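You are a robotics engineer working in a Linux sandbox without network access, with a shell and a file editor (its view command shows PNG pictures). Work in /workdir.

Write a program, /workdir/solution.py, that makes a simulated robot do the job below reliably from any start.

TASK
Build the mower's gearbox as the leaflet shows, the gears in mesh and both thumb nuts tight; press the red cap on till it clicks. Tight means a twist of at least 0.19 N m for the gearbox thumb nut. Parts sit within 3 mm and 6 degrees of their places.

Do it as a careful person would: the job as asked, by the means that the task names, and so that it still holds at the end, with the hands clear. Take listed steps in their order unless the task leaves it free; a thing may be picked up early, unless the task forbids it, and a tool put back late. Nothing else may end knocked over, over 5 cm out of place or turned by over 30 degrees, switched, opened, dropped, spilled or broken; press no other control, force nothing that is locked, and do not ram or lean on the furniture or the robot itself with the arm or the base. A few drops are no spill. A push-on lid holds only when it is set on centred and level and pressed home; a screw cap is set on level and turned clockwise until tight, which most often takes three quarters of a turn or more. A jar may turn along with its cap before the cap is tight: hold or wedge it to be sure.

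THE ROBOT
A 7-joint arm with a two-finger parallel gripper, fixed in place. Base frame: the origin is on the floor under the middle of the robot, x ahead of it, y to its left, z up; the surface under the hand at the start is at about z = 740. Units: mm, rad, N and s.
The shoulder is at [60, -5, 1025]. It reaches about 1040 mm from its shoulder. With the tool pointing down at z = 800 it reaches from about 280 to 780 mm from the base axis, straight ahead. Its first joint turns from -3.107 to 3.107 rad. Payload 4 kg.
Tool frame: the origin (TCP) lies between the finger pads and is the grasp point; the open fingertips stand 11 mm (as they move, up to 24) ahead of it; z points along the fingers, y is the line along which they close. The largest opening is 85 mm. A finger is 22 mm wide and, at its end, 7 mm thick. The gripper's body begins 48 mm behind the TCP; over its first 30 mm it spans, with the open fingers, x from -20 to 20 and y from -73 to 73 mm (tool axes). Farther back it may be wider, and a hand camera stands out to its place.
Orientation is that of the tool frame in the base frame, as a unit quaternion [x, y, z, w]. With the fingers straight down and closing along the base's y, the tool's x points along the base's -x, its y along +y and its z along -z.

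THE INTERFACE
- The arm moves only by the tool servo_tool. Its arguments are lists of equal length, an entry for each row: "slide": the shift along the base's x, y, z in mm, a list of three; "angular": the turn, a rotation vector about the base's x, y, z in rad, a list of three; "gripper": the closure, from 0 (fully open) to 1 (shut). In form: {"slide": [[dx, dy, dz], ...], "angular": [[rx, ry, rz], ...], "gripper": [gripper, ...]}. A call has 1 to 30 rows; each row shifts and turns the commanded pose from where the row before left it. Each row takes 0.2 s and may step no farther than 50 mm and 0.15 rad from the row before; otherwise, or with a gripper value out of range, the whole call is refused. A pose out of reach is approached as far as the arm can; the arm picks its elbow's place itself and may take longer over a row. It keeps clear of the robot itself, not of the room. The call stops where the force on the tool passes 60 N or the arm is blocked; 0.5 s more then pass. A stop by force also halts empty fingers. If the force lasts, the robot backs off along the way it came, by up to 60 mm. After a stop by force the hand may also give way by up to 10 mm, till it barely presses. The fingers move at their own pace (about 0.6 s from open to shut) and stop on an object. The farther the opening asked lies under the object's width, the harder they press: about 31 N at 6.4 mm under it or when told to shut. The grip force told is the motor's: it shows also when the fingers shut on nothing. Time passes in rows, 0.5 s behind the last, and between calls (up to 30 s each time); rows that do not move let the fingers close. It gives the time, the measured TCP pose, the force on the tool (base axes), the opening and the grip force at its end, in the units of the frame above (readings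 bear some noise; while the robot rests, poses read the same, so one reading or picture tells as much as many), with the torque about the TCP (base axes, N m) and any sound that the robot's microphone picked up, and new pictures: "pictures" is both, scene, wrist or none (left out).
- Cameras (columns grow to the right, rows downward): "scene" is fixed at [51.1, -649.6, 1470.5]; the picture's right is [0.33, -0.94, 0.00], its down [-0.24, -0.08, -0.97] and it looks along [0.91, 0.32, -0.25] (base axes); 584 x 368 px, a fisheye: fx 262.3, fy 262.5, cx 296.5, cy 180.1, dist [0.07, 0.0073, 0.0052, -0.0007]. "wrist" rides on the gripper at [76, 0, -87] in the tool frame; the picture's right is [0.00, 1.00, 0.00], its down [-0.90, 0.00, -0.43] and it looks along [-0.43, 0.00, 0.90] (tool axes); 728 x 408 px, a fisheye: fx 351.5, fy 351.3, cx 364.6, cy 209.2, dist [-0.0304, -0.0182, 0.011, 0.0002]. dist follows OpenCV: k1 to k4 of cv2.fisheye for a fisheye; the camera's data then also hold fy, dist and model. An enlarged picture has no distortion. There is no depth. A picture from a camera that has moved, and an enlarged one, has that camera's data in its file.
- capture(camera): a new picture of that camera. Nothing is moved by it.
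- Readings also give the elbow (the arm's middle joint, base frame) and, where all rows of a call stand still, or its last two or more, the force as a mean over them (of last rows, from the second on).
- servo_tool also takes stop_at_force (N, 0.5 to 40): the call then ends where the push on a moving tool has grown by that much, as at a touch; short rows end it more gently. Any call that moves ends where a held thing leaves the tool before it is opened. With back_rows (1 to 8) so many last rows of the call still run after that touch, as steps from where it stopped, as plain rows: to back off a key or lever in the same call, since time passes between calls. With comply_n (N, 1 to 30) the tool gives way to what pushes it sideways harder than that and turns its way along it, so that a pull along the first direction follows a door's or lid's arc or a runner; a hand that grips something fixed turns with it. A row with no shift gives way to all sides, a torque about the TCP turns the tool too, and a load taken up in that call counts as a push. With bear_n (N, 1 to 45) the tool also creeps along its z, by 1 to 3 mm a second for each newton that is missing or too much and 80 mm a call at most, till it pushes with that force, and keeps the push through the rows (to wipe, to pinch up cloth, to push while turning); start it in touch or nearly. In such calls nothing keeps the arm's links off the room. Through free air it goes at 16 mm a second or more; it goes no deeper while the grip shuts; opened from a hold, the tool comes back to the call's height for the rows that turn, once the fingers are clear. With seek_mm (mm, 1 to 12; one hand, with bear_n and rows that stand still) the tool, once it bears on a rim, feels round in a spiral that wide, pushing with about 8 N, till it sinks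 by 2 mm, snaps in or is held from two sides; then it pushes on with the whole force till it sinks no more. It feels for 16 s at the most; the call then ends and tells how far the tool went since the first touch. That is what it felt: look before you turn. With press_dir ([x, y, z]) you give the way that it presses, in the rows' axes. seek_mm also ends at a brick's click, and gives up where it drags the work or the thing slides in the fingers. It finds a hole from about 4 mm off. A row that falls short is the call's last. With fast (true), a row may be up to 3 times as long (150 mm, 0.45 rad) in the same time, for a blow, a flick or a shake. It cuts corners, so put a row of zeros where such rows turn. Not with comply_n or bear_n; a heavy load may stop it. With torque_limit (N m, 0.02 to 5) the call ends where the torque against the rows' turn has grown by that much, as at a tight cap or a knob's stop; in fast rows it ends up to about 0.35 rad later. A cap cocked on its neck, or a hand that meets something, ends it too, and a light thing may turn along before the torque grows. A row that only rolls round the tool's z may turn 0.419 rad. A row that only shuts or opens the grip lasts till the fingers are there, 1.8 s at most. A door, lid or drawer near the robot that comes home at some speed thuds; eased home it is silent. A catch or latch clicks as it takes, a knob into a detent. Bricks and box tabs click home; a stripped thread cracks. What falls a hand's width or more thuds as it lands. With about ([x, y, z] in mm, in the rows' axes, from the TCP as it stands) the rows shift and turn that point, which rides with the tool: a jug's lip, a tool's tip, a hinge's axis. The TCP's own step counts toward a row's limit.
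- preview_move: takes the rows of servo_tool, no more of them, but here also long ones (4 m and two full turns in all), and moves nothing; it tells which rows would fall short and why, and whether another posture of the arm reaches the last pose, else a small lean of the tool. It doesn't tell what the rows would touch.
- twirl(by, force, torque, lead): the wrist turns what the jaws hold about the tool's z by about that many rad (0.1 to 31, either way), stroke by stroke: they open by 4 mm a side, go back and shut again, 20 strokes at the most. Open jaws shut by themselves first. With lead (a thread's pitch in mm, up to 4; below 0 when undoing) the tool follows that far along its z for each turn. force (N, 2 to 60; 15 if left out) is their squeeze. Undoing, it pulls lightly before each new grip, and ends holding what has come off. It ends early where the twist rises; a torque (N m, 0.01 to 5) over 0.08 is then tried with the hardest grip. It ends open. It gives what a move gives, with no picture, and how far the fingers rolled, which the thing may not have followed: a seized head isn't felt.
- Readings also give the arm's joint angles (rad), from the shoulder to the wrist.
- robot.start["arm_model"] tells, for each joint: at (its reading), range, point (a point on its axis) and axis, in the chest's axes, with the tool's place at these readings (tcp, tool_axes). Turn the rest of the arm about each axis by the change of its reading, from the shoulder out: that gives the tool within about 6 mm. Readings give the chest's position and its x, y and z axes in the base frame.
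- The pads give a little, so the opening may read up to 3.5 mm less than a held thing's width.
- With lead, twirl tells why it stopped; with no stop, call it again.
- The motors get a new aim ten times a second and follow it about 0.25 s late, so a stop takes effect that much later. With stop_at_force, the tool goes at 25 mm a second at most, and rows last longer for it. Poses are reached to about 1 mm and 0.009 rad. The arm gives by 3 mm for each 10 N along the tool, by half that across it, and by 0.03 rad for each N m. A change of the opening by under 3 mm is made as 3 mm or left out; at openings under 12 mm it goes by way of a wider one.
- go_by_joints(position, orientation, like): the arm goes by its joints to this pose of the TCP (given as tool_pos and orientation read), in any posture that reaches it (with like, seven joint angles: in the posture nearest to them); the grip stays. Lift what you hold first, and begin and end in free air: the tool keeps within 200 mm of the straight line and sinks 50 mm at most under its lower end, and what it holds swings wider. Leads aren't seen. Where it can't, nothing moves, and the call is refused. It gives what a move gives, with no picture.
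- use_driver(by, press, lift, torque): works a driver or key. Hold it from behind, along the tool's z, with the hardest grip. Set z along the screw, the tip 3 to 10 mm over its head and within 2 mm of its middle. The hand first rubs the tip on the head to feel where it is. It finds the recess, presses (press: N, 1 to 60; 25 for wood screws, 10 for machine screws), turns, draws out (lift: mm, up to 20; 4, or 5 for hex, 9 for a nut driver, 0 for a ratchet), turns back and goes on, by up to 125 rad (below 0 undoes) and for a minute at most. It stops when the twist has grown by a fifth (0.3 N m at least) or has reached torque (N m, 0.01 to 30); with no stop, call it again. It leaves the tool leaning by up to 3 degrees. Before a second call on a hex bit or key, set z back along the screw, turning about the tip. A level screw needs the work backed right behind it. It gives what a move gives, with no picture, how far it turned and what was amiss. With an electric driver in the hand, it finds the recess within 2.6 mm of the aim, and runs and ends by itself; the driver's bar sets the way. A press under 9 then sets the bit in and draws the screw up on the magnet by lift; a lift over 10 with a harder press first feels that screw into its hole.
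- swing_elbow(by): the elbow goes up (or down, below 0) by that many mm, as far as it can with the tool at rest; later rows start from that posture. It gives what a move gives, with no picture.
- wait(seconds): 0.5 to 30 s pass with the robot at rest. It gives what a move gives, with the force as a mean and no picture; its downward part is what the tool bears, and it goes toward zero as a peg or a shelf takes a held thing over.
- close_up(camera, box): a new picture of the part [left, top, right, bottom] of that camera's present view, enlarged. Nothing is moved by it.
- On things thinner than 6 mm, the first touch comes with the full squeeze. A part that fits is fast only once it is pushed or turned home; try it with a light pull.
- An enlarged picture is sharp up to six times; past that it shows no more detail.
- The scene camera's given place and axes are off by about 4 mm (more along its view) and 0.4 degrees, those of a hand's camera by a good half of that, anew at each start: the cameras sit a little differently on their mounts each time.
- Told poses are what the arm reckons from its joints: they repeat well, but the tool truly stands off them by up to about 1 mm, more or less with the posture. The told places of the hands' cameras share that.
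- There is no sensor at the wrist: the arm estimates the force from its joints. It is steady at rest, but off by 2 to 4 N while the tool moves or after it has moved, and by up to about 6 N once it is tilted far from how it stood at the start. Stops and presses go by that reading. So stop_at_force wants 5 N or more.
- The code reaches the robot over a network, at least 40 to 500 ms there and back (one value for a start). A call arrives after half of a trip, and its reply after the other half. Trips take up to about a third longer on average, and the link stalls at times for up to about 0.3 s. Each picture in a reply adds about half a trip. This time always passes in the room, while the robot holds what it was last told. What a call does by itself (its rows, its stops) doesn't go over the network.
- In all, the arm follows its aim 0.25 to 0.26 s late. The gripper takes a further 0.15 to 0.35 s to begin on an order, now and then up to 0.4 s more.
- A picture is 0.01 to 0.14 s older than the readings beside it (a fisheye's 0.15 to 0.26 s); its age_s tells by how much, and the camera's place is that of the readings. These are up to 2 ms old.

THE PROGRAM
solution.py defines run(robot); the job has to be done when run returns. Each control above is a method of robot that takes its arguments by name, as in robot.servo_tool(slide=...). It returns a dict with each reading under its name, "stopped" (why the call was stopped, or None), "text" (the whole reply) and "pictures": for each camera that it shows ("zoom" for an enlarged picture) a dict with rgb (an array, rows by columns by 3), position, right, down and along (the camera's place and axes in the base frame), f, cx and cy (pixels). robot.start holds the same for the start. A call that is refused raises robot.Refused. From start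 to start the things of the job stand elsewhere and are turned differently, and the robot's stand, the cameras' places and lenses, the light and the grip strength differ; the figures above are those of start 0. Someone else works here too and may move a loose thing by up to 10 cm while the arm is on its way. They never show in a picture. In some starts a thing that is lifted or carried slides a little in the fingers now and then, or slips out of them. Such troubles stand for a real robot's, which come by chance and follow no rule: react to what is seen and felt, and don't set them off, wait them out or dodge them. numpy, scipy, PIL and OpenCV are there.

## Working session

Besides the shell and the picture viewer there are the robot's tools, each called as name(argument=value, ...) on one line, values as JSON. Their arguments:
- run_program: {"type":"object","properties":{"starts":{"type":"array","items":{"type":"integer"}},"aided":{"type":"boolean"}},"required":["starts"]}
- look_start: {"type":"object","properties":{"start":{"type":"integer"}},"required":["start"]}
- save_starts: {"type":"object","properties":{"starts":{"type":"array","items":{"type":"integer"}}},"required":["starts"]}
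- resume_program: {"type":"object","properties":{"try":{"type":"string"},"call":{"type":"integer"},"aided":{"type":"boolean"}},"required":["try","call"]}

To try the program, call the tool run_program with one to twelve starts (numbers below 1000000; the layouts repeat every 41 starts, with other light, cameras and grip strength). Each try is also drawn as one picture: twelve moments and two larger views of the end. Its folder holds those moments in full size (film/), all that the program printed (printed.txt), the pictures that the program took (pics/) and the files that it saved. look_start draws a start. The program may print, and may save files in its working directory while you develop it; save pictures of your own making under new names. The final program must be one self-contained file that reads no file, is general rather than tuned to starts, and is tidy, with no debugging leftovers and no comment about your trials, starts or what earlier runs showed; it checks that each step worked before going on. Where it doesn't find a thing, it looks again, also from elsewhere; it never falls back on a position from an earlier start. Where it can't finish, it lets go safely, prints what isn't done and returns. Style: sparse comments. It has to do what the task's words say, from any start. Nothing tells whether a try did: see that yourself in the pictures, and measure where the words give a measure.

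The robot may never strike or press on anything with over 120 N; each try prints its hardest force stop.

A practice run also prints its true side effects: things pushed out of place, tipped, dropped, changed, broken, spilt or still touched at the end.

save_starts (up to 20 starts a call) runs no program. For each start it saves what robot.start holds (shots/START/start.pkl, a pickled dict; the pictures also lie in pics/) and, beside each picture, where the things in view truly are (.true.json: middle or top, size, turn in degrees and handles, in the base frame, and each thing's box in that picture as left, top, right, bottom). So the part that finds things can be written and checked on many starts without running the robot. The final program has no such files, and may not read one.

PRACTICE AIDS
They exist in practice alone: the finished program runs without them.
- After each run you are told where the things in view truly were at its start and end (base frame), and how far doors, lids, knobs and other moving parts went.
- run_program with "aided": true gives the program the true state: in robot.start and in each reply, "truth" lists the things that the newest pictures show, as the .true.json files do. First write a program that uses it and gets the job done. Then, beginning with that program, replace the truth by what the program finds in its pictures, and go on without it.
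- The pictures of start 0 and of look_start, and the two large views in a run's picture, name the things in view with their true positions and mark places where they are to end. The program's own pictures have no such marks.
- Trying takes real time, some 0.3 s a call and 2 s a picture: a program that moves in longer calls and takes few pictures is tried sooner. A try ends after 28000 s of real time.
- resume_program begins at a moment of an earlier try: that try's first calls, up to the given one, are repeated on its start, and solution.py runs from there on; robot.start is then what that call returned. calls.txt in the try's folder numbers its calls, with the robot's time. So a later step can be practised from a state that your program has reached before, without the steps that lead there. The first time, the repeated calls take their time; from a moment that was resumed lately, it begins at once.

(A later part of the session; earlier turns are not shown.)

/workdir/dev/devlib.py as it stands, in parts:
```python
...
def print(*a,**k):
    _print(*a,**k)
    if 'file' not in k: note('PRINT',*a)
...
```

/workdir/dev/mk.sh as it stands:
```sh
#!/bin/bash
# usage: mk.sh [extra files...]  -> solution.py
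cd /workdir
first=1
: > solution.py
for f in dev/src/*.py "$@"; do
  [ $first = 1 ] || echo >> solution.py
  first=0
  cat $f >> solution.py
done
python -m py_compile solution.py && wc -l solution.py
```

```bash
cd /workdir && sed -n 2190,2490p solution.py
```

```text
    """Where a part belongs in the housing's axes, the height at which it first meets something, and how far
    the hand may lean while it fits the part."""

    def __init__(self, kind, u, v, z, mouth, lean=0.27):
        self.kind, self.place, self.z, self.mouth, self.lean = kind, vec(u, v, z), z, mouth, lean


SEATS = [Seat("bushing", AXLES[0], 0, 756, 770), Seat("bushing", AXLES[3], 0, 756, 770),
         Seat("dowel pin", *DOWELS[0], 815, 826, 0.75), Seat("dowel pin", *DOWELS[1], 815, 826, 0.75),
         Seat("plain shaft", AXLES[1], 0, 754, 770, 0.75), Seat("plain shaft", AXLES[2], 0, 754, 770, 0.75),
         Seat("output shaft", AXLES[3], 0, 756, 778, 0.5), Seat("input shaft", AXLES[0], 0, 756, 778, 0.75),
         Seat("short spacer", AXLES[1], 0, 770, 834), Seat("long spacer", AXLES[2], 0, 770, 834),
         Seat("double gear", AXLES[1], 0, 779, 834), Seat("double gear", AXLES[2], 0, 792, 834),
         Seat("bronze gear", AXLES[3], 0, 804.5, 836),
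         Seat("long spacer", AXLES[1], 0, 803, 834), Seat("short spacer", AXLES[2], 0, 816, 834),
         Seat("cover", 0, 0, 826, 864, 0.5),
         Seat("thumb nut", STUDS[0], 0, 831, STUD_Z, 0), Seat("thumb nut", STUDS[1], 0, 831, STUD_Z, 0),
         Seat("pulley", AXLES[0], 0, 836, 864), Seat("red cap", AXLES[0], 0, 855, 864)]
HEX_SHAFTS = {"bronze gear": ("output shaft", 822.5), "pulley": ("input shaft", 852.6)}
NUDGES = vec(0, 1, -1, 2, -2, 3) / 6
PITCH, TIGHT, TIGHT_ENOUGH = 1.25, 0.3, 0.24
TRIES, PATIENCE = 7, 3000.0


def persist(arm, step, tries):
    """Runs step(again) until it works, or has been tried often or long enough."""
    deadline = arm.reading["time"] + PATIENCE
    for attempt in range(tries):
        try:
            return step(attempt > 0)
        except Exception as trouble:
            print(f"Trouble: {trouble}.")
        if arm.reading["time"] > deadline:
            break
    raise Failed("a step kept failing")


class Builder:
    def __init__(self, world):
        self.world, self.arm, self.pilot = world, world.arm, world.pilot
        self.gripper = Gripper(world)
        self.porter = Porter(world, self.gripper)
        self.tried, self.tight = None, False

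    def pose_of(self, seat):
        return self.world.housing.pose @ Pose(seat.place)

    def angle_of(self, thing, lines, count):
        """The turn of a fitted part's teeth or flats, in the housing's axes."""
        others, views = self.world.others(thing), []
        for side in (0, 1.2, -1.2):
            top = thing.pose(UP * lines[0][:, 2].max())
            views.append(self.pilot.view_from(top, 160, 32, self.arm.azimuth(top) + side + SIDES, 0.3))
            pose = refine(views, thing.model, thing.pose, vec(1, 1, 0.5, 0.003, 0.003, 1e-4), 1.5, others)
            angle, contrast = phase(views, Thing(thing.kind, pose), lines, count, others)
            if contrast > 0.15:
                break
        return angle + thing.pose.yaw - self.world.housing.pose.yaw

    def gates(self, seat):
        """What the part must be turned to on its way down: (its flats or teeth, their count, their angle, the
        height at which they meet their mates)."""
        model, gates = MODELS[seat.kind], []
        if seat.kind in HEX_SHAFTS:
            kind, z = HEX_SHAFTS[seat.kind]
            shaft = next(thing for thing in self.world.fixed if thing.kind == kind)
            gates.append((model.hex_edges(), 6, self.angle_of(shaft, shaft.model.hex_edges(), 6), z))
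        if "gear" in seat.kind:
            mate = [thing for thing in self.world.fixed if thing.model.teeth][-1]
            pinion = wrap(self.angle_of(mate, mate.model.tooth_edges(-1), 12), PI / 6)
            gates.append((model.tooth_edges(0), 28, PI / 28 - pinion * 12 / 28, seat.z + 11.3))
        return gates

    def present(self, seat, spin):
        """Brings the held part over its seat; gives the seat's pose as the camera sees it from there, and that view."""
        gripper, housing, pose = self.gripper, self.world.housing, self.pose_of(seat)
        gripper.carry(raised(pose, max(seat.mouth + 15, RIM_Z + 6), spin))
        view = self.arm.look(gripper.carried(gripper.foot) - 25 * UP, 100)
        if not gripper.sight(view):
            raise Failed(f"the {seat.kind} has swung round in the fingers")
        others = self.world.others(housing) + [gripper.held]

        def place(x):
            return housing.pose.turned(UP * x[3], pose.p).moved(x[:3])

        x, support = fit([view], visible_edges(housing.model, others, 2), place, np.zeros(4), (1.5, 1.5, 0.5, 0.002),
                         (10, 6, 4, 2, 2))
        return pose.moved(x[:3] * (1, 1, 0) * (support > 0.25)), view

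    def lower(self, pose, z, force=12):
        self.gripper.move(raised(pose, z), 2.0, stop_at_force=force)

    def descend(self, pose, z, past, feel, force=12):
        """Lowers the part towards z; if it is caught before a height and may feel for its way in, lets it.
        Gives its pose if it got past that height."""
        gripper = self.gripper
        self.lower(pose, z, force)
        if gripper.height > past and feel:
            self.arm.bear_down(8, seek_mm=3)
            gripper.check_held()
            shift = (gripper.carried(gripper.foot) - pose(gripper.foot)) * (1, 1, 0)
            if np.linalg.norm(shift) > 4.5:
                return None
            pose = pose.moved(shift)
            if gripper.height > z + 8:
                self.lower(pose, z, force)
        if gripper.height > past:
            gripper.look_at_held()
        return pose if gripper.height <= past else None

    def engage(self, pose, period, z):
        """Takes the part past the height where its teeth or flats meet their mates, turning it a little when they catch."""
        gripper = self.gripper
        for nudge in NUDGES * period:
            aim = raised(pose, z + 2, nudge)
            if gripper.height < z + 1:
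                gripper.move(raised(gripper.carried, z + 2), 2.0)
            gripper.move(aim, 2.0, stop_at_force=12)
            self.lower(aim, z - 7)
            if gripper.height < z - 3.5:
                return aim
        return None

    def insert(self, seat, spin, gates, feel):
        """One attempt to lower the held part onto its seat; tells whether it got there."""
        gripper = self.gripper
        self.arm.clicked = False
        base, view = self.present(seat, spin)
        aims = [angle - phase([view], gripper.held, lines, count)[0] for lines, count, angle, _ in gates]
        if gates:
            spin += wrap(aims[0] - spin, 2 * PI / gates[0][1])
        pose = raised(base, seat.mouth + 4, spin)
        gripper.move(pose, 5.0, stop_at_force=10)
        if seat.kind == "thumb nut":
            return bool(self.descend(pose, seat.z, seat.mouth + 1, False, 6))
        if seat.kind == "red cap":
            pose = self.descend(pose, seat.z - 8, seat.z + 4, feel, 6)
            if pose:
                self.arm.bear_down(22)
            return bool(pose)
        if gates:
            pose = self.descend(pose, gates[0][3] + 2, seat.mouth - 4, feel)
        for aim, (_, count, _, z) in zip(aims, gates):
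            pose = pose and self.engage(raised(pose, z, wrap(aim - pose.yaw + base.yaw, 2 * PI / count)), 2 * PI / count, z)
        if seat.kind == "cover":
            pose = self.descend(pose, 846, seat.mouth - 6, feel)
        return bool(pose and self.descend(pose, seat.z - 8, seat.z + 3.5, feel) and gripper.height > seat.z - 5)

    def place(self, seat):
        gripper = self.gripper
        gates = self.gates(seat)
        spin = self.porter.fetch(seat.kind, self.pose_of(seat), seat.lean)
        self.tried, self.tight = seat, False
        for attempt in range(3):
            if self.insert(seat, spin, gates, feel=attempt > 0):
                if seat.kind == "thumb nut":
                    gripper.held = None
                    self.screw()
                else:
                    gripper.release()
                gripper.back_off()
                return
            gripper.move(gripper.carried.moved(UP * (seat.mouth + 10 - gripper.height)), 3.0)
        raise Failed(f"the {seat.kind} did not go into its place")

    def find_at(self, seat, from_here=False):
        """The part, if it stands at or over its seat."""
        model, pose = MODELS[seat.kind], self.pose_of(seat)
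        centre, radius = pose(model.centre), np.clip(0.5 * model.size + 15, 35, 170)
        shifts = grid(span(1, 0.5), span(1, 0.5), span(2, 1))
        freedom = vec(0.7, 0.7, 1.5, 0.005, 0.005, 0.002)
        views = []
        for side in [None] * from_here + [0.0, 1.3, -1.3]:
            if side is None:
                views.append(self.arm.look(centre, radius))
            else:
                views.append(self.pilot.view_from(centre, max(3 * radius, 170), radius, self.arm.azimuth(centre) + side + SIDES, 0.45))
            found = [search(views, model, [raised(pose, z)], shifts, 1.0, self.world.fixed, freedom)
                     for z in np.arange(seat.z, seat.mouth + 3, 4)]
            trust, best = max(found, key=lambda f: f[0] * (1.0 if f[1].p[2] < seat.z + 2.5 else 0.85))
            if trust > (LIKELY + SURE) / 2 and (len(views) > 1 or from_here and best.p[2] < seat.z + 2.5):
                break
        return Thing(seat.kind, best, trust) if trust > 0.9 * LIKELY else None

    def screw(self):
        """Turns the nut between the fingers until it has held the torque twice in a row."""
        lowest, firm = self.arm.pose.p[2] - 13, 0
        for _ in range(9):
            stopped = self.arm.call("twirl", by=12, force=20, torque=TIGHT, lead=PITCH) or ""
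            slipping = re.search(r"at about ([\d.]+) N m", stopped)
            firm = firm + 1 if "torque asked" in stopped or slipping and float(slipping[1]) >= TIGHT_ENOUGH else 0
            if firm == 2 or "nothing" in stopped or self.arm.pose.p[2] < lowest:
                break
        self.tight = firm == 2

    def hand_over(self, part, hold):
        """The hand's pose for a hold on a part that stands on its seat's axis."""
        _, pose, _ = Site(self.world, part, spins(part.pose)).best(hold)
        if pose is None:
            raise Failed(f"the hand has no room at the {part.kind}")
        return pose @ hold.pose.moved(self.gripper.middle).inv

    def tighten(self, seat, nut):
        """Goes on turning the nut until it sits on the cover and holds the torque."""
        arm, hold = self.arm, holds("thumb nut")[0]
        for attempt in range(4):
            if self.tight and nut.pose.p[2] < seat.z + 3.5:
                return
            if attempt > 1 and nut.pose.p[2] > seat.mouth - 4:
                self.world.loose.append(nut)
                raise Failed("the thumb nut did not take its thread")
            nut.pose = raised(self.pose_of(seat), nut.pose.p[2])
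            tool = self.hand_over(nut, hold)
            self.pilot.travel(tool.moved(UP * 40), hold.width + 13)
            arm.go(tool, 4.0, stop_at_force=8)
            if not arm.is_at(tool, 3):
                raise Failed("the fingers did not get down to the thumb nut")
            self.screw()
            self.gripper.back_off()
            nut = self.find_at(seat)
            if not nut:
                self.world.lost_at.append(self.pose_of(seat).p)
                raise Lost("the thumb nut fell off its stud")
        raise Failed("the thumb nut did not get tight")

    def press_cap(self, seat, cap):
        """Presses on the cap with the shut fingertips."""
        tool = self.hand_over(cap, holds("red cap")[0])
        tool = Pose(self.pose_of(seat).p * (1, 1, 0) + UP * (cap.pose.p[2] + cap.model.height + fingertip(0)), facing(tool.yaw))
        self.pilot.travel(tool.moved(UP * 30), 0)
        self.arm.go(tool.moved(UP * -8), 2.0, stop_at_force=6)
        for force in (20, 32, 44):
            if not self.arm.clicked:
                self.arm.bear_down(force)
        self.gripper.back_off()
        if not self.arm.clicked:
            raise Failed("the red cap did not click")

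    def settle(self, seat, from_here=False):
        """Checks that the part is in its place and finishes fitting it."""
        part = self.find_at(seat, from_here)
        if part and seat.kind == "red cap" and not self.arm.clicked:
            self.press_cap(seat, part)
            part = self.find_at(seat)
        if not part:
            return False
        self.world.loose = [thing for thing in self.world.loose if thing not in self.world.collides(part)]
        if seat.kind == "thumb nut":
            self.tighten(seat, part)
        elif part.pose.p[2] > seat.z + 2.5:
            self.world.loose.append(part)
            return False
        part.pose = self.pose_of(seat)
        self.world.fixed.append(part)
        return True

    def recover(self):
        self.gripper.back_off()
        if self.gripper.held:
            self.porter.put_back()

    def install(self, seat, again):
        if again:
            self.recover()
            if self.tried is seat and self.settle(seat):
                return
            self.world.gather(seat.kind, self.world.unfitted(seat.kind))
        self.place(seat)
        if not self.settle(seat, from_here=True):
            self.world.lost_at.append(self.pose_of(seat).p)
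            raise Lost(f"the {seat.kind} did not stay in its place")

    def withdraw(self):
        """Leaves the hand empty, open and clear of the work."""
        with suppress(Failed):
            persist(self.arm, lambda again: self.recover(), 2)
        if self.gripper.held:
            self.arm.shift(UP * (BENCH_Z - self.gripper.height), 2.0, stop_at_force=6)
            self.gripper.release()
            self.gripper.back_off()
        self.arm.set_opening(FULL_OPENING)
        self.gripper.back_off()


def run(robot):
    world = World(Arm(robot))
    builder = Builder(world)
    to_do = list(SEATS)
    try:
        persist(world.arm, lambda again: world.take_stock(), 3)
        while to_do:
            persist(world.arm, partial(builder.install, to_do[0]), TRIES)
            to_do.pop(0)
        print("The gearbox is built.")
    except Failed as trouble:
        print(f"Stopped, as {trouble}. Not fitted: {', '.join(seat.kind for seat in to_do)}.")
    builder.withdraw()
```

```bash
cd /workdir && cat > dev/norm.py <<'EOF'
import re,sys
s=open('solution.py').read()
s=re.sub(r'\n{4,}','\n\n\n',s)
s=re.sub(r'([^\n])\n\n(# -{20,})',r'\1\n\n\n\2',s)
open('solution.py','w').write(s)
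EOF
dev/mk.sh && python dev/norm.py && python -m py_compile solution.py && wc -l solution.py && awk '{ if (length($0)>140) print FILENAME": "FNR": "length($0) }' solution.py; python -m pyflakes solution.py 2>&1 | head; grep -n "#" solution.py | grep -v -- "-----" ; python - <<'EOF'
import ast,re,collections
src=open('/workdir/solution.py').read()
t=ast.parse(src)
names=collections.Counter(re.findall(r'[A-Za-z_][A-Za-z_0-9]*',src))
for n in ast.walk(t):
    if isinstance(n,(ast.FunctionDef,ast.ClassDef)) and names[n.name]<2 and not n.name.startswith('__'): print('unused def',n.name)
    if isinstance(n,ast.Name) and isinstance(n.ctx,ast.Store) and names[n.id]<2: print('unused name',n.id,n.lineno)
    if isinstance(n,ast.Attribute) and isinstance(n.ctx,ast.Store) and names[n.attr]<2: print('unused attr',n.attr,n.lineno)
EOF
cp solution.py dev/final_v3.py; md5sum solution.py
```

```text
2486 solution.py
2485 solution.py
python3.13: No module named pyflakes
178:    clarity = 1.0  # how much of its outline shows in a good picture; polish and teeth lower it
508:FREE_SIGHT = 0.25  # a line of sight that passes well clear of the fingers, in rad from the tool's z
1704:# The stretches of each part's axis that the pads may take; the first one is for fitting it.
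1709:# A heavy shaft that lies would swing round in a hold far from its centre of mass.
6b1afb8023050bdfa792ee2e29390205  solution.py
```

run_program(starts=[71,72,73,74,75,76], aided=false)

```text
start 71: the program ran to its end; ended at 2276 s after 882 calls; force stops 0; side effects: none; picture: runs/057_start71/film.png
truly, at the start (base frame, mm): bronze bushing middle [682.0, 389.0, 751.0], turned -24.0 degrees; plain shaft middle [496.0, -201.0, 788.0], turned -95.0 degrees; dowel pin middle [682.0, -318.0, 754.0], turned 54.0 degrees; bronze bushing middle [607.0, 520.0, 751.0], turned 114.0 degrees; plain shaft middle [493.0, -244.0, 788.0], turned -95.0 degrees; dowel pin middle [317.0, -171.0, 754.0], turned 95.0 degrees; short spacer middle [659.0, 220.0, 744.0], turned -55.0 degrees; double gear middle [468.0, 390.0, 752.0], turned 178.0 degrees; long spacer middle [319.0, 439.0, 751.0], turned 116.0 degrees; long spacer middle [613.0, 23.0, 751.0], turned 147.0 degrees; double gear middle [347.0, 299.0, 752.0], turned 91.0 degrees; input shaft middle [421.0, -446.0, 794.0], turned -65.0 degrees; output shaft middle [364.0, -377.0, 780.0], turned 13.0 degrees; bronze gear middle [345.0, -239.0, 749.0], turned -90.0 degrees; gearbox cover middle [359.0, 49.0, 752.0], turned -86.0 degrees; belt pulley middle [612.0, -214.0, 749.0], turned 32.0 degrees
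truly, at the end (base frame, mm): plain shaft middle [520.0, 70.0, 794.0], turned 146.0 degrees; dowel pin middle [581.0, -65.0, 829.0], turned -51.0 degrees; plain shaft middle [520.0, 10.0, 794.0], turned 169.0 degrees; dowel pin middle [459.0, 90.0, 829.0], turned 35.0 degrees; output shaft middle [520.0, -50.0, 796.0], turned -59.0 degrees; gearbox cover middle [520.0, 30.0, 838.0], turned -90.0 degrees; belt pulley middle [520.0, 130.0, 845.0], turned -36.0 degrees; gearbox thumb nut middle [520.0, -117.0, 847.0], turned -11.0 degrees; gearbox thumb nut middle [520.0, 177.0, 847.0], turned 61.0 degrees; red shaft cap middle [520.0, 130.0, 862.0], turned 133.0 degrees; gearbox leaflet middle [787.0, -20.0, 873.0], turned -90.0 degrees
Trouble: the fingers did not close on the bushing as they should.
Trouble: the bushing slipped out of the fingers.
Trouble: the plain shaft slipped out of the fingers.
The gearbox is built.

start 72: the program ran to its end; ended at 2033 s after 867 calls; force stops 0; side effects: none; picture: runs/057_start72/film.png
truly, at the start (base frame, mm): bronze bushing middle [96.0, 418.0, 751.0], turned -36.0 degrees; plain shaft middle [591.0, 274.0, 788.0], turned -43.0 degrees; dowel pin middle [614.0, 393.0, 754.0], turned -77.0 degrees; bronze bushing middle [254.0, 794.0, 751.0], turned 144.0 degrees; plain shaft middle [623.0, 245.0, 788.0], turned -43.0 degrees; dowel pin middle [620.0, 32.0, 754.0], turned 14.0 degrees; short spacer middle [51.0, 530.0, 744.0], turned -127.0 degrees; double gear middle [153.0, 561.0, 752.0], turned 124.0 degrees; long spacer middle [238.0, 691.0, 751.0], turned 1.0 degrees; long spacer middle [311.0, 565.0, 751.0], turned 119.0 degrees; double gear middle [-2.0, 668.0, 752.0], turned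 47.0 degrees; short spacer middle [17.0, 488.0, 744.0], turned -67.0 degrees; input shaft middle [531.0, -25.0, 794.0], turned -135.0 degrees; output shaft middle [728.0, 48.0, 751.0], turned -10.0 degrees; bronze gear middle [494.0, 80.0, 749.0], turned 147.0 degrees; gearbox cover middle [287.0, 275.0, 752.0], turned -43.0 degrees
truly, at the end (base frame, mm): plain shaft middle [389.0, 417.0, 794.0], turned -88.0 degrees; dowel pin middle [528.0, 365.0, 829.0], turned -33.0 degrees; plain shaft middle [432.0, 375.0, 794.0], turned -88.0 degrees; dowel pin middle [332.0, 388.0, 829.0], turned -32.0 degrees; output shaft middle [474.0, 332.0, 796.0], turned -18.0 degrees; gearbox cover middle [418.0, 389.0, 838.0], turned -45.0 degrees; belt pulley middle [347.0, 460.0, 845.0], turned 179.0 degrees; gearbox thumb nut middle [521.0, 285.0, 847.0], turned -57.0 degrees; gearbox thumb nut middle [313.0, 493.0, 847.0], turned -72.0 degrees; red shaft cap middle [347.0, 460.0, 862.0], turned 119.0 degrees; gearbox leaflet middle [582.0, 624.0, 873.0], turned -39.0 degrees
Trouble: the dowel pin slipped out of the fingers.
Trouble: the dowel pin slipped out of the fingers.
The gearbox is built.

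start 73: the program ran to its end; ended at 2048 s after 872 calls; force stops 0; side effects: none; picture: runs/057_start73/film.png
truly, at the start (base frame, mm): bronze bushing middle [279.0, 799.0, 751.0], turned 34.0 degrees; plain shaft middle [563.0, 288.0, 788.0], turned -47.0 degrees; bronze bushing middle [159.0, 488.0, 751.0], turned 136.0 degrees; plain shaft middle [593.0, 257.0, 788.0], turned -47.0 degrees; dowel pin middle [375.0, 416.0, 762.0], turned -8.0 degrees; short spacer middle [243.0, 549.0, 744.0], turned 19.0 degrees; double gear middle [173.0, 873.0, 752.0], turned -42.0 degrees; long spacer middle [360.0, 670.0, 751.0], turned -52.0 degrees; long spacer middle [501.0, 563.0, 751.0], turned -22.0 degrees; double gear middle [52.0, 728.0, 752.0], turned -101.0 degrees; short spacer middle [149.0, 564.0, 744.0], turned -118.0 degrees; input shaft middle [676.0, 353.0, 794.0], turned 51.0 degrees; output shaft middle [608.0, -30.0, 780.0], turned 6.0 degrees; bronze gear middle [502.0, 151.0, 749.0], turned 48.0 degrees; gearbox cover middle [297.0, 340.0, 752.0], turned -45.0 degrees; belt pulley middle [760.0, 272.0, 749.0], turned 17.0 degrees
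truly, at the end (base frame, mm): plain shaft middle [389.0, 488.0, 794.0], turned -92.0 degrees; dowel pin middle [331.0, 459.0, 829.0], turned 158.0 degrees; plain shaft middle [431.0, 446.0, 794.0], turned -91.0 degrees; dowel pin middle [527.0, 436.0, 829.0], turned -19.0 degrees; output shaft middle [473.0, 403.0, 796.0], turned -25.0 degrees; gearbox cover middle [416.0, 460.0, 838.0], turned -45.0 degrees; belt pulley middle [346.0, 530.0, 845.0], turned -26.0 degrees; gearbox thumb nut middle [313.0, 564.0, 847.0], turned -36.0 degrees; gearbox thumb nut middle [521.0, 356.0, 847.0], turned 103.0 degrees; red shaft cap middle [346.0, 530.0, 862.0], turned 72.0 degrees; gearbox leaflet middle [663.0, 603.0, 873.0], turned -45.0 degrees
Trouble: the thumb nut slipped out of the fingers.
The gearbox is built.

start 74: the program ran to its end; ended at 1841 s after 734 calls; force stops 0; side effects: none; picture: runs/057_start74/film.png
truly, at the start (base frame, mm): bronze bushing middle [330.0, 424.0, 751.0], turned -173.0 degrees; plain shaft middle [702.0, 168.0, 788.0], turned -47.0 degrees; bronze bushing middle [290.0, 613.0, 751.0], turned 140.0 degrees; plain shaft middle [731.0, 136.0, 788.0], turned -47.0 degrees; short spacer middle [545.0, 483.0, 744.0], turned -40.0 degrees; double gear middle [362.0, 548.0, 752.0], turned 96.0 degrees; long spacer middle [100.0, 467.0, 751.0], turned 9.0 degrees; long spacer middle [658.0, 340.0, 751.0], turned 50.0 degrees; double gear middle [152.0, 528.0, 752.0], turned 52.0 degrees; short spacer middle [278.0, 454.0, 744.0], turned 106.0 degrees; input shaft middle [670.0, -61.0, 794.0], turned -45.0 degrees; output shaft middle [577.0, 208.0, 788.0], turned -12.0 degrees; bronze gear middle [578.0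, 50.0, 749.0], turned -55.0 degrees; gearbox cover middle [410.0, 219.0, 752.0], turned -43.0 degrees; belt pulley middle [887.0, 179.0, 749.0], turned -27.0 degrees; gearbox thumb nut middle [212.0, 442.0, 752.0], turned 12.0 degrees
truly, at the end (base frame, mm): plain shaft middle [495.0, 382.0, 794.0], turned -92.0 degrees; dowel pin middle [438.0, 353.0, 829.0], turned -82.0 degrees; plain shaft middle [537.0, 340.0, 794.0], turned -151.0 degrees; dowel pin middle [633.0, 330.0, 829.0], turned -91.0 degrees; output shaft middle [580.0, 298.0, 796.0], turned 64.0 degrees; gearbox cover middle [524.0, 354.0, 838.0], turned -45.0 degrees; belt pulley middle [452.0, 424.0, 845.0], turned -89.0 degrees; gearbox thumb nut middle [627.0, 250.0, 847.0], turned -60.0 degrees; gearbox thumb nut middle [419.0, 458.0, 847.0], turned 114.0 degrees; red shaft cap middle [452.0, 424.0, 862.0], turned -168.0 degrees; gearbox leaflet middle [714.0, 554.0, 873.0], turned -39.0 degrees
The gearbox is built.

start 75: the program ran to its end; ended at 2391 s after 764 calls; force stops 0; side effects: none; picture: runs/057_start75/film.png
truly, at the start (base frame, mm): bronze bushing middle [409.0, 100.0, 751.0], turned 150.0 degrees; plain shaft middle [488.0, -343.0, 788.0], turned -89.0 degrees; bronze bushing middle [396.0, 289.0, 751.0], turned -97.0 degrees; plain shaft middle [489.0, -386.0, 788.0], turned -89.0 degrees; dowel pin middle [462.0, -605.0, 754.0], turned 108.0 degrees; short spacer middle [629.0, 117.0, 744.0], turned -26.0 degrees; double gear middle [488.0, 259.0, 752.0], turned 95.0 degrees; long spacer middle [356.0, 100.0, 751.0], turned -90.0 degrees; long spacer middle [487.0, 135.0, 751.0], turned -36.0 degrees; double gear middle [287.0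, 186.0, 752.0], turned -95.0 degrees; short spacer middle [335.0, 278.0, 744.0], turned -123.0 degrees; input shaft middle [448.0, -651.0, 794.0], turned 83.0 degrees; output shaft middle [560.0, -557.0, 780.0], turned -92.0 degrees; bronze gear middle [324.0, -417.0, 749.0], turned 27.0 degrees; gearbox cover middle [368.0, -117.0, 752.0], turned 87.0 degrees; belt pulley middle [573.0, -441.0, 749.0], turned 127.0 degrees
truly, at the end (base frame, mm): plain shaft middle [520.0, -80.0, 794.0], turned 137.0 degrees; dowel pin middle [459.0, -60.0, 829.0], turned -32.0 degrees; plain shaft middle [520.0, -140.0, 794.0], turned -179.0 degrees; dowel pin middle [581.0, -215.0, 829.0], turned -74.0 degrees; output shaft middle [520.0, -201.0, 796.0], turned -136.0 degrees; gearbox cover middle [521.0, -120.0, 838.0], turned -90.0 degrees; belt pulley middle [521.0, -20.0, 845.0], turned 55.0 degrees; gearbox thumb nut middle [520.0, 27.0, 847.0], turned 75.0 degrees; gearbox thumb nut middle [520.0, -267.0, 847.0], turned -118.0 degrees; red shaft cap middle [521.0, -20.0, 862.0], turned 125.0 degrees; gearbox leaflet middle [810.0, -182.0, 873.0], turned -90.0 degrees
The gearbox is built.

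start 76: the program ran to its end; ended at 1830 s after 730 calls; force stops 0; side effects: none; picture: runs/057_start76/film.png
truly, at the start (base frame, mm): bronze bushing middle [636.0, 171.0, 751.0], turned 163.0 degrees; plain shaft middle [487.0, -387.0, 788.0], turned -91.0 degrees; dowel pin middle [635.0, -313.0, 754.0], turned 127.0 degrees; bronze bushing middle [582.0, 186.0, 751.0], turned 111.0 degrees; plain shaft middle [486.0, -430.0, 788.0], turned -91.0 degrees; dowel pin middle [513.0, -559.0, 754.0], turned -45.0 degrees; short spacer middle [672.0, 114.0, 744.0], turned -144.0 degrees; double gear middle [570.0, 307.0, 752.0], turned 105.0 degrees; long spacer middle [622.0, -132.0, 751.0], turned 98.0 degrees; long spacer middle [573.0, 39.0, 751.0], turned -173.0 degrees; double gear middle [411.0, 323.0, 752.0], turned 0.0 degrees; short spacer middle [384.0, 55.0, 744.0], turned 68.0 degrees; input shaft middle [587.0, -470.0, 794.0], turned 142.0 degrees; output shaft middle [633.0, -346.0, 780.0], turned 82.0 degrees; bronze gear middle [341.0, -469.0, 749.0], turned -113.0 degrees; gearbox cover middle [372.0, -158.0, 752.0], turned -96.0 degrees
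truly, at the end (base frame, mm): plain shaft middle [520.0, -130.0, 794.0], turned 130.0 degrees; dowel pin middle [459.0, -110.0, 829.0], turned -37.0 degrees; plain shaft middle [520.0, -191.0, 794.0], turned 179.0 degrees; dowel pin middle [581.0, -265.0, 829.0], turned -135.0 degrees; output shaft middle [520.0, -250.0, 796.0], turned 3.0 degrees; gearbox cover middle [520.0, -171.0, 838.0], turned -90.0 degrees; belt pulley middle [520.0, -71.0, 845.0], turned 99.0 degrees; gearbox thumb nut middle [520.0, -23.0, 847.0], turned 63.0 degrees; gearbox thumb nut middle [520.0, -317.0, 847.0], turned 72.0 degrees; red shaft cap middle [520.0, -70.0, 862.0], turned -123.0 degrees; gearbox leaflet middle [798.0, -150.0, 873.0], turned -91.0 degrees
Trouble: the short spacer is no longer where it was.
The gearbox is built.
```

```bash
cd /workdir && ls runs/057_start71; grep -n twirl runs/057_start71/calls.txt | head -20; tail -30 runs/057_start71/calls.txt | cut -c1-220
```

```text
calls.txt
film
film.png
pics
printed.txt
solution.py
719:719 1395.7 s twirl
720:720 1454.4 s twirl
721:721 1504.1 s twirl
722:722 1538.2 s twirl
723:723 1610.9 s twirl
732:732 1636.6 s twirl
733:733 1696.7 s twirl
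734:734 1740.2 s twirl
735:735 1769.8 s twirl
754:754 1833.0 s twirl
755:755 1846.4 s twirl
812:812 1995.7 s twirl
813:813 2045.1 s twirl
814:814 2103.8 s twirl
815:815 2139.5 s twirl
816:816 2152.6 s twirl
853 2218.6 s servo_tool
854 2221.7 s servo_tool
855 2221.8 s close_up
856 2223.4 s swing_elbow
857 2230.0 s servo_tool
858 2231.2 s servo_tool
859 2233.1 s servo_tool
860 2236.7 s servo_tool
861 2236.7 s close_up
862 2237.7 s servo_tool
863 2240.3 s servo_tool
864 2241.3 s wait
865 2241.4 s close_up
866 2243.2 s servo_tool
867 2244.8 s servo_tool
868 2251.5 s servo_tool
869 2254.0 s servo_tool
870 2256.0 s swing_elbow
871 2257.8 s servo_tool
872 2257.8 s close_up
873 2259.1 s servo_tool
874 2261.6 s servo_tool
875 2263.8 s servo_tool
876 2265.7 s servo_tool
877 2268.1 s servo_tool
878 2269.1 s wait
879 2269.2 s close_up
880 2271.9 s servo_tool
881 2273.8 s servo_tool
882 2276.2 s servo_tool
```

View /workdir/runs/057_start71/film.png

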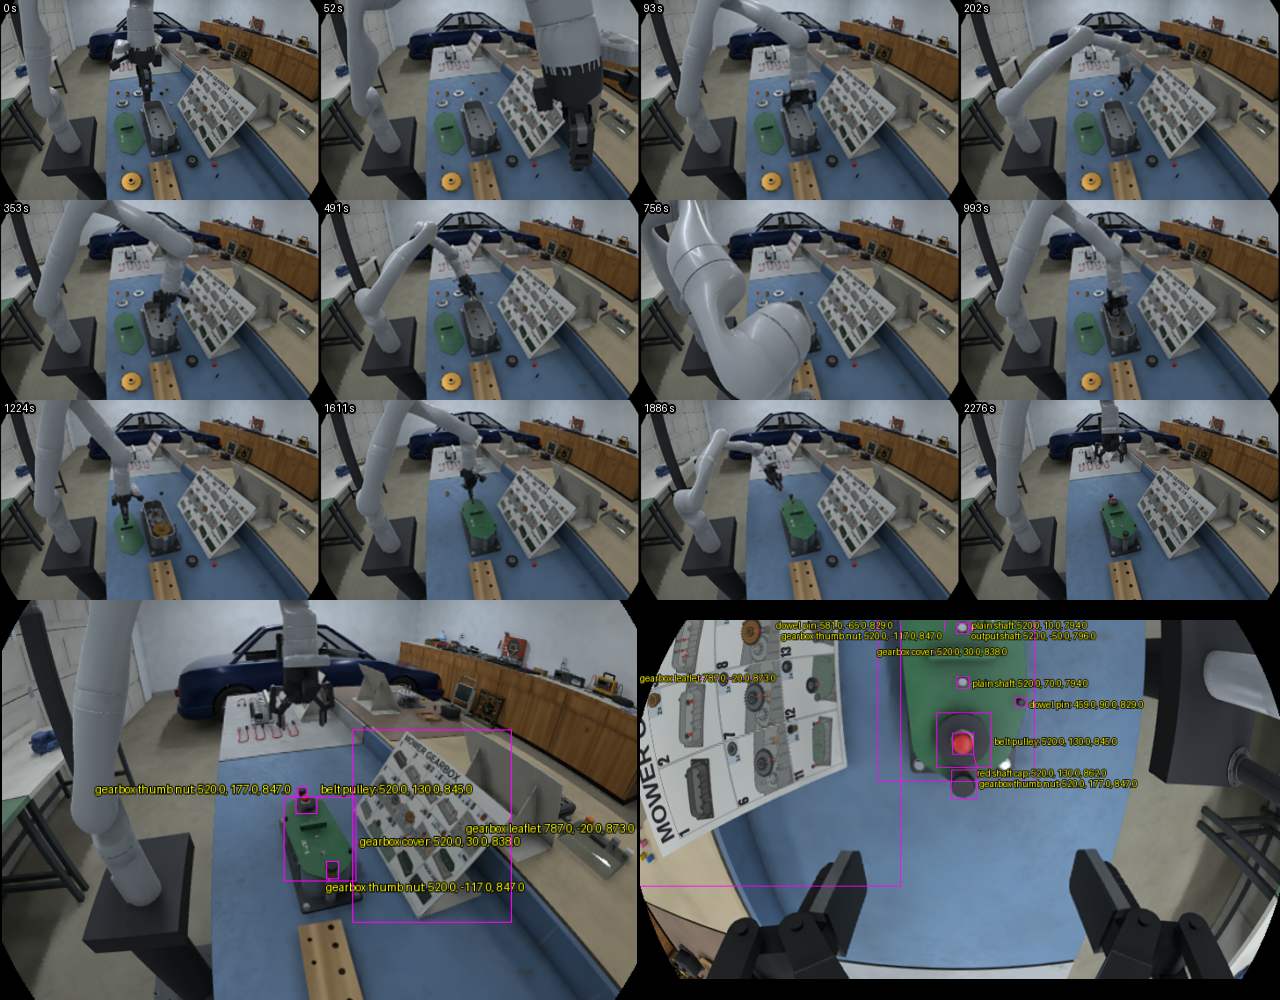

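```bash
cd /workdir && sed -n 705,760p runs/057_start71/calls.txt | tr '\n' ';'; echo; ls runs/057_start71/pics | awk -F_ '$1>=700 && $1<=770' | tr '\n' ' '; for s in 72 73 74 75 76; do echo; echo $s; grep twirl runs/057_start$s/calls.txt | tr '\n' ';'; done; cat dev/mk12.sh; cat dev/p12.py
```

```text
705 1315.2 s close_up;706 1316.2 s servo_tool;707 1318.7 s servo_tool;708 1319.8 s wait;709 1319.8 s close_up;710 1321.7 s servo_tool;711 1323.2 s servo_tool;712 1329.8 s servo_tool;713 1331.0 s servo_tool;714 1332.7 s swing_elbow;715 1334.2 s servo_tool;716 1334.3 s close_up;717 1335.7 s servo_tool;718 1337.5 s servo_tool;719 1395.7 s twirl;720 1454.4 s twirl;721 1504.1 s twirl;722 1538.2 s twirl;723 1610.9 s twirl;724 1613.3 s servo_tool;725 1614.3 s wait;726 1614.3 s close_up;727 1616.8 s servo_tool;728 1618.2 s swing_elbow;729 1619.8 s servo_tool;730 1621.1 s servo_tool;731 1623.7 s servo_tool;732 1636.6 s twirl;733 1696.7 s twirl;734 1740.2 s twirl;735 1769.8 s twirl;736 1772.2 s servo_tool;737 1774.5 s swing_elbow;738 1779.2 s servo_tool;739 1780.3 s swing_elbow;740 1782.3 s servo_tool;741 1783.6 s servo_tool;742 1783.7 s close_up;743 1785.3 s swing_elbow;744 1788.0 s servo_tool;745 1789.2 s swing_elbow;746 1790.6 s servo_tool;747 1790.7 s close_up;748 1792.1 s swing_elbow;749 1797.9 s servo_tool;750 1799.1 s swing_elbow;751 1800.8 s servo_tool;752 1802.2 s servo_tool;753 1805.0 s servo_tool;754 1833.0 s twirl;755 1846.4 s twirl;756 1848.7 s servo_tool;757 1851.9 s servo_tool;758 1853.8 s servo_tool;759 1855.1 s servo_tool;760 1855.2 s close_up;
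702_zoom.json 702_zoom.png 708_zoom.json 708_zoom.png 712_zoom.json 712_zoom.png 717_zoom.json 717_zoom.png 724_zoom.json 724_zoom.png 728_zoom.json 728_zoom.png 732_zoom.json 732_zoom.png 736_zoom.json 736_zoom.png 745_zoom.json 745_zoom.png 754_zoom.json 754_zoom.png 759_zoom.json 759_zoom.png 763_zoom.json 763_zoom.png 770_zoom.json 770_zoom.png 
72
740 1444.2 s twirl;741 1504.0 s twirl;742 1553.7 s twirl;743 1588.7 s twirl;744 1600.1 s twirl;796 1749.3 s twirl;797 1798.0 s twirl;798 1856.8 s twirl;799 1883.4 s twirl;800 1911.5 s twirl;
73
753 1503.2 s twirl;754 1564.5 s twirl;755 1624.2 s twirl;756 1640.7 s twirl;757 1652.5 s twirl;807 1790.2 s twirl;808 1849.6 s twirl;809 1899.3 s twirl;810 1925.6 s twirl;811 1937.2 s twirl;
74
587 1231.0 s twirl;588 1290.8 s twirl;589 1339.8 s twirl;590 1365.6 s twirl;591 1377.4 s twirl;643 1529.1 s twirl;644 1589.9 s twirl;645 1638.6 s twirl;646 1663.7 s twirl;647 1676.5 s twirl;
75
620 1375.8 s twirl;621 1424.9 s twirl;622 1483.0 s twirl;623 1518.6 s twirl;624 1532.6 s twirl;674 1686.4 s twirl;675 1735.8 s twirl;676 1793.6 s twirl;677 1819.9 s twirl;678 1879.0 s twirl;679 1949.5 s twirl;680 2017.3 s twirl;681 2095.8 s twirl;690 2178.6 s twirl;691 2191.2 s twirl;692 2242.6 s twirl;
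76
577 1203.6 s twirl;578 1252.7 s twirl;579 1310.9 s twirl;580 1336.2 s twirl;581 1348.8 s twirl;631 1501.1 s twirl;632 1550.2 s twirl;633 1609.2 s twirl;634 1644.0 s twirl;635 1655.7 s twirl;#!/bin/bash
# mk12.sh DONE UPTO
cd /workdir; (cat dev/p12.py; echo "DONE,UPTO=$1,$2") > /tmp/p12.py; dev/mk.sh dev/devlib.py /tmp/p12.py
import signal
def _alarm(*a): _print('TIME CAP'); raise SystemExit
signal.signal(signal.SIGALRM,_alarm); signal.alarm(1200)
def rebuild(robot,done):
    """resume from a moment of a final-build run: `done` seats are fitted, the hand is empty"""
    robot=Rec(robot); robot.start=dict(robot.start)
    if 'wrist' not in robot.start.get('pictures',{}):
        r=robot.r.wait(seconds=0.5); r['pictures']=robot.r.capture(camera='wrist')['pictures']; robot.start.update(r)
    robot.start.setdefault('arm_model',{'point':[[60.0,0.0,-128.4]]})
    w=World(Arm(robot)); b=Builder(w)
    w.arm.follow([(pose, FAST) for pose in w.pilot.rise(w.arm.pose, SAFE_Z)])
    global visible_edges
    w.find_housing(); w.views=w.overview(); w.balance(w.views); w.find_leaflet(w.views)
    ve=visible_edges
    def rim_only(model,*a,**k):
        f=ve(model,*a,**k)
        def g(view,pose):
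            P,T=f(view,pose); keep=abs(P[:,2]-FLOOR_Z)>1
            return P[keep],T[keep]
        return g
    w.views=w.calibrate(w.views)
    w.find_leaflet(w.views); note('housing',w.housing.pose.p,w.arm.camera.error*[1,1,1,1e3,1e3,1e3])
    w.fixed+=[Thing(s.kind,b.pose_of(s)) for s in SEATS[:done]]
    w.review(w.views[:10]); w.views=[]; w.lost_at=[]
    save_state(w,'rebuilt')
    return w,b
_identify=World.identify
def identify(self,*a):
    t=_identify(self,*a)
    return None if t and t.kind=='double gear' and hp(t.centre)[1]>170 else t
World.identify=identify
def run(robot):
    w,b=rebuild(robot,DONE)
    note([show(t) for t in w.loose])
    try:
        for seat in SEATS[DONE:UPTO]: persist(w.arm,partial(b.install,seat),3)
    except Failed as e: print(e)
```

run_program(starts=[77,78,79,80,81,82], aided=false)

```text
start 77: the program ran to its end; ended at 2318 s after 934 calls; force stops 0; side effects: none; picture: runs/058_start77/film.png
truly, at the start (base frame, mm): bronze bushing middle [592.0, 90.0, 751.0], turned -19.0 degrees; plain shaft middle [417.0, -346.0, 788.0], turned -93.0 degrees; dowel pin middle [435.0, -217.0, 762.0], turned -68.0 degrees; bronze bushing middle [513.0, 148.0, 751.0], turned -157.0 degrees; plain shaft middle [415.0, -389.0, 788.0], turned -93.0 degrees; dowel pin middle [488.0, -305.0, 754.0], turned -83.0 degrees; short spacer middle [422.0, 241.0, 744.0], turned -121.0 degrees; double gear middle [552.0, 407.0, 752.0], turned -75.0 degrees; long spacer middle [242.0, 427.0, 751.0], turned 143.0 degrees; long spacer middle [489.0, 322.0, 751.0], turned 35.0 degrees; double gear middle [243.0, 175.0, 752.0], turned -142.0 degrees; short spacer middle [431.0, 144.0, 744.0], turned 139.0 degrees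; input shaft middle [516.0, -540.0, 794.0], turned 40.0 degrees; output shaft middle [598.0, -229.0, 780.0], turned 21.0 degrees; bronze gear middle [265.0, -326.0, 749.0], turned -114.0 degrees; gearbox cover middle [298.0, -69.0, 752.0], turned -87.0 degrees
truly, at the end (base frame, mm): plain shaft middle [470.0, -30.0, 794.0], turned 146.0 degrees; dowel pin middle [409.0, -10.0, 829.0], turned -35.0 degrees; plain shaft middle [470.0, -90.0, 794.0], turned 177.0 degrees; dowel pin middle [531.0, -165.0, 829.0], turned -173.0 degrees; output shaft middle [470.0, -150.0, 796.0], turned -55.0 degrees; gearbox cover middle [470.0, -70.0, 838.0], turned -90.0 degrees; belt pulley middle [470.0, 30.0, 845.0], turned 66.0 degrees; gearbox thumb nut middle [470.0, -217.0, 847.0], turned 73.0 degrees; gearbox thumb nut middle [470.0, 77.0, 847.0], turned -108.0 degrees; red shaft cap middle [470.0, 29.0, 862.0], turned -162.0 degrees; gearbox leaflet middle [757.0, -50.0, 873.0], turned -93.0 degrees
Trouble: the input shaft slipped out of the fingers.
Trouble: the input shaft slipped out of the fingers.
Trouble: the long spacer slipped out of the fingers.
The gearbox is built.

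start 78: the program ran to its end; ended at 1859 s after 782 calls; force stops 0; side effects: none; picture: runs/058_start78/film.png
truly, at the start (base frame, mm): bronze bushing middle [399.0, 310.0, 751.0], turned 150.0 degrees; plain shaft middle [492.0, -305.0, 788.0], turned -90.0 degrees; dowel pin middle [576.0, -216.0, 762.0], turned -34.0 degrees; bronze bushing middle [468.0, 370.0, 751.0], turned -62.0 degrees; plain shaft middle [492.0, -348.0, 788.0], turned -90.0 degrees; dowel pin middle [654.0, -416.0, 754.0], turned 64.0 degrees; short spacer middle [414.0, 131.0, 744.0], turned -56.0 degrees; double gear middle [543.0, 277.0, 752.0], turned 0.0 degrees; long spacer middle [493.0, 172.0, 751.0], turned 73.0 degrees; long spacer middle [630.0, -20.0, 751.0], turned 5.0 degrees; double gear middle [286.0, 133.0, 752.0], turned 13.0 degrees; short spacer middle [342.0, 236.0, 744.0], turned 171.0 degrees; input shaft middle [467.0, -564.0, 794.0], turned -97.0 degrees; output shaft middle [621.0, -470.0, 780.0], turned -126.0 degrees; bronze gear middle [345.0, -393.0, 749.0], turned 19.0 degrees; gearbox cover middle [344.0, -106.0, 752.0], turned -85.0 degrees
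truly, at the end (base frame, mm): plain shaft middle [520.0, -30.0, 794.0], turned 135.0 degrees; dowel pin middle [459.0, -10.0, 829.0], turned -64.0 degrees; plain shaft middle [520.0, -90.0, 794.0], turned -179.0 degrees; dowel pin middle [581.0, -165.0, 829.0], turned 34.0 degrees; output shaft middle [520.0, -150.0, 796.0], turned -174.0 degrees; gearbox cover middle [520.0, -70.0, 838.0], turned -90.0 degrees; belt pulley middle [520.0, 30.0, 845.0], turned -144.0 degrees; gearbox thumb nut middle [520.0, -217.0, 847.0], turned 67.0 degrees; gearbox thumb nut middle [520.0, 77.0, 847.0], turned 119.0 degrees; red shaft cap middle [520.0, 30.0, 862.0], turned 159.0 degrees; gearbox leaflet middle [803.0, -102.0, 873.0], turned -90.0 degrees
Trouble: the bushing is no longer where it was.
The gearbox is built.

start 79: the program ran to its end; ended at 2247 s after 816 calls; force stops 0; side effects: none; picture: runs/058_start79/film.png
truly, at the start (base frame, mm): bronze bushing middle [514.0, 190.0, 751.0], turned -140.0 degrees; plain shaft middle [425.0, -361.0, 788.0], turned -85.0 degrees; bronze bushing middle [587.0, -137.0, 751.0], turned 71.0 degrees; plain shaft middle [429.0, -403.0, 788.0], turned -85.0 degrees; short spacer middle [379.0, 84.0, 744.0], turned -50.0 degrees; double gear middle [549.0, 325.0, 752.0], turned -6.0 degrees; long spacer middle [337.0, 396.0, 751.0], turned -28.0 degrees; long spacer middle [582.0, 147.0, 751.0], turned -103.0 degrees; double gear middle [409.0, 261.0, 752.0], turned 163.0 degrees; short spacer middle [573.0, 202.0, 744.0], turned 53.0 degrees; input shaft middle [549.0, -477.0, 794.0], turned 36.0 degrees; output shaft middle [367.0, -641.0, 780.0], turned 4.0 degrees; bronze gear middle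 [280.0, -401.0, 749.0], turned -115.0 degrees; gearbox cover middle [315.0, -146.0, 752.0], turned -89.0 degrees; belt pulley middle [588.0, -297.0, 749.0], turned 53.0 degrees; gearbox thumb nut middle [560.0, -43.0, 752.0], turned 115.0 degrees
truly, at the end (base frame, mm): plain shaft middle [470.0, -80.0, 794.0], turned 141.0 degrees; dowel pin middle [409.0, -60.0, 829.0], turned -70.0 degrees; plain shaft middle [470.0, -140.0, 794.0], turned -174.0 degrees; dowel pin middle [531.0, -215.0, 829.0], turned -118.0 degrees; output shaft middle [470.0, -200.0, 796.0], turned -7.0 degrees; gearbox cover middle [470.0, -120.0, 838.0], turned -90.0 degrees; belt pulley middle [469.0, -20.0, 845.0], turned -9.0 degrees; gearbox thumb nut middle [470.0, 27.0, 847.0], turned 136.0 degrees; gearbox thumb nut middle [470.0, -267.0, 847.0], turned 56.0 degrees; red shaft cap middle [469.0, -20.0, 862.0], turned -132.0 degrees; gearbox leaflet middle [756.0, -32.0, 873.0], turned -86.0 degrees
The gearbox is built.

start 80: the program ran to its end; ended at 2917 s after 1233 calls; force stops 0; side effects: none; picture: runs/058_start80/film.png
truly, at the start (base frame, mm): bronze bushing middle [505.0, 569.0, 751.0], turned -174.0 degrees; plain shaft middle [487.0, -65.0, 788.0], turned -85.0 degrees; dowel pin middle [460.0, 177.0, 762.0], turned -159.0 degrees; bronze bushing middle [562.0, 362.0, 751.0], turned 74.0 degrees; plain shaft middle [490.0, -108.0, 788.0], turned -85.0 degrees; dowel pin middle [327.0, -156.0, 754.0], turned -161.0 degrees; short spacer middle [412.0, 354.0, 744.0], turned 149.0 degrees; double gear middle [540.0, 648.0, 752.0], turned 86.0 degrees; long spacer middle [346.0, 456.0, 751.0], turned -168.0 degrees; double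 gear middle [323.0, 559.0, 752.0], turned -117.0 degrees; short spacer middle [461.0, 491.0, 744.0], turned 93.0 degrees; input shaft middle [662.0, 131.0, 762.0], turned 89.0 degrees; output shaft middle [558.0, -180.0, 780.0], turned -122.0 degrees; bronze gear middle [350.0, -66.0, 749.0], turned -93.0 degrees; gearbox cover middle [344.0, 161.0, 752.0], turned -88.0 degrees; belt pulley middle [643.0, -140.0, 749.0], turned 76.0 degrees
truly, at the end (base frame, mm): plain shaft middle [520.0, 220.0, 794.0], turned 141.0 degrees; dowel pin middle [581.0, 85.0, 829.0], turned 11.0 degrees; plain shaft middle [520.0, 160.0, 794.0], turned -175.0 degrees; dowel pin middle [459.0, 240.0, 829.0], turned 139.0 degrees; output shaft middle [520.0, 100.0, 796.0], turned 162.0 degrees; gearbox cover middle [520.0, 180.0, 838.0], turned -90.0 degrees; belt pulley middle [521.0, 281.0, 845.0], turned -30.0 degrees; gearbox thumb nut middle [520.0, 327.0, 847.0], turned 61.0 degrees; gearbox thumb nut middle [520.0, 33.0, 847.0], turned -126.0 degrees; red shaft cap middle [520.0, 281.0, 862.0], turned -54.0 degrees; gearbox leaflet middle [802.0, 148.0, 873.0], turned -88.0 degrees
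The gearbox is built.

start 81: the program ran to its end; ended at 2555 s after 910 calls; force stops 0; side effects: none; picture: runs/058_start81/film.png
truly, at the start (base frame, mm): bronze bushing middle [149.0, 469.0, 751.0], turned 161.0 degrees; plain shaft middle [619.0, 130.0, 788.0], turned -44.0 degrees; dowel pin middle [714.0, 278.0, 754.0], turned -117.0 degrees; bronze bushing middle [35.0, 607.0, 751.0], turned 137.0 degrees; plain shaft middle [650.0, 100.0, 788.0], turned -44.0 degrees; dowel pin middle [768.0, 189.0, 754.0], turned 67.0 degrees; short spacer middle [388.0, 633.0, 744.0], turned -40.0 degrees; double gear middle [313.0, 710.0, 752.0], turned -31.0 degrees; long spacer middle [207.0, 520.0, 751.0], turned -146.0 degrees; long spacer middle [407.0, 566.0, 751.0], turned 124.0 degrees; double gear middle [222.0, 397.0, 752.0], turned 148.0 degrees; short spacer middle [474.0, 504.0, 744.0], turned 0.0 degrees; input shaft middle [774.0, 133.0, 755.0], turned 129.0 degrees; output shaft middle [569.0, 186.0, 788.0], turned -106.0 degrees; bronze gear middle [532.0, 8.0, 749.0], turned 65.0 degrees; gearbox cover middle [368.0, 198.0, 752.0], turned -45.0 degrees
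truly, at the end (base frame, mm): plain shaft middle [460.0, 347.0, 794.0], turned -90.0 degrees; dowel pin middle [402.0, 318.0, 829.0], turned 168.0 degrees; plain shaft middle [502.0, 304.0, 794.0], turned -88.0 degrees; dowel pin middle [598.0, 294.0, 829.0], turned 22.0 degrees; output shaft middle [545.0, 262.0, 796.0], turned -49.0 degrees; gearbox cover middle [488.0, 319.0, 838.0], turned -45.0 degrees; belt pulley middle [417.0, 390.0, 845.0], turned -15.0 degrees; gearbox thumb nut middle [592.0, 214.0, 847.0], turned 117.0 degrees; gearbox thumb nut middle [384.0, 422.0, 847.0], turned -72.0 degrees; red shaft cap middle [417.0, 390.0, 862.0], turned -174.0 degrees; gearbox leaflet middle [682.0, 498.0, 873.0], turned -44.0 degrees
Trouble: the fingers did not close on the bushing as they should.
Trouble: the double gear slipped out of the fingers.
The gearbox is built.

start 82: the program ran to its end; ended at 1840 s after 730 calls; force stops 0; side effects: none; picture: runs/058_start82/film.png
truly, at the start (base frame, mm): bronze bushing middle [243.0, 449.0, 751.0], turned 150.0 degrees; plain shaft middle [580.0, 169.0, 788.0], turned -46.0 degrees; dowel pin middle [585.0, 371.0, 754.0], turned 91.0 degrees; bronze bushing middle [465.0, 474.0, 751.0], turned 40.0 degrees; plain shaft middle [610.0, 138.0, 788.0], turned -46.0 degrees; dowel pin middle [615.0, 396.0, 754.0], turned -89.0 degrees; short spacer middle [314.0, 637.0, 744.0], turned -135.0 degrees; double gear middle [43.0, 577.0, 752.0], turned 53.0 degrees; long spacer middle [163.0, 389.0, 751.0], turned -148.0 degrees; long spacer middle [195.0, 421.0, 751.0], turned 145.0 degrees; double gear middle [155.0, 494.0, 752.0], turned -129.0 degrees; short spacer middle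 [320.0, 533.0, 744.0], turned 179.0 degrees; input shaft middle [860.0, 98.0, 794.0], turned -156.0 degrees; output shaft middle [521.0, 70.0, 780.0], turned -118.0 degrees; bronze gear middle [679.0, -108.0, 749.0], turned -143.0 degrees; gearbox cover middle [341.0, 219.0, 752.0], turned -43.0 degrees
truly, at the end (base frame, mm): plain shaft middle [425.0, 382.0, 794.0], turned -89.0 degrees; dowel pin middle [367.0, 353.0, 829.0], turned 1.0 degrees; plain shaft middle [467.0, 339.0, 794.0], turned -89.0 degrees; dowel pin middle [563.0, 330.0, 829.0], turned -134.0 degrees; output shaft middle [510.0, 297.0, 796.0], turned -148.0 degrees; gearbox cover middle [453.0, 353.0, 838.0], turned -45.0 degrees; belt pulley middle [382.0, 424.0, 845.0], turned 100.0 degrees; gearbox thumb nut middle [349.0, 458.0, 847.0], turned -71.0 degrees; gearbox thumb nut middle [556.0, 250.0, 847.0], turned 112.0 degrees; red shaft cap middle [382.0, 424.0, 862.0], turned 141.0 degrees; gearbox leaflet middle [603.0, 590.0, 873.0], turned -43.0 degrees
The gearbox is built.
```

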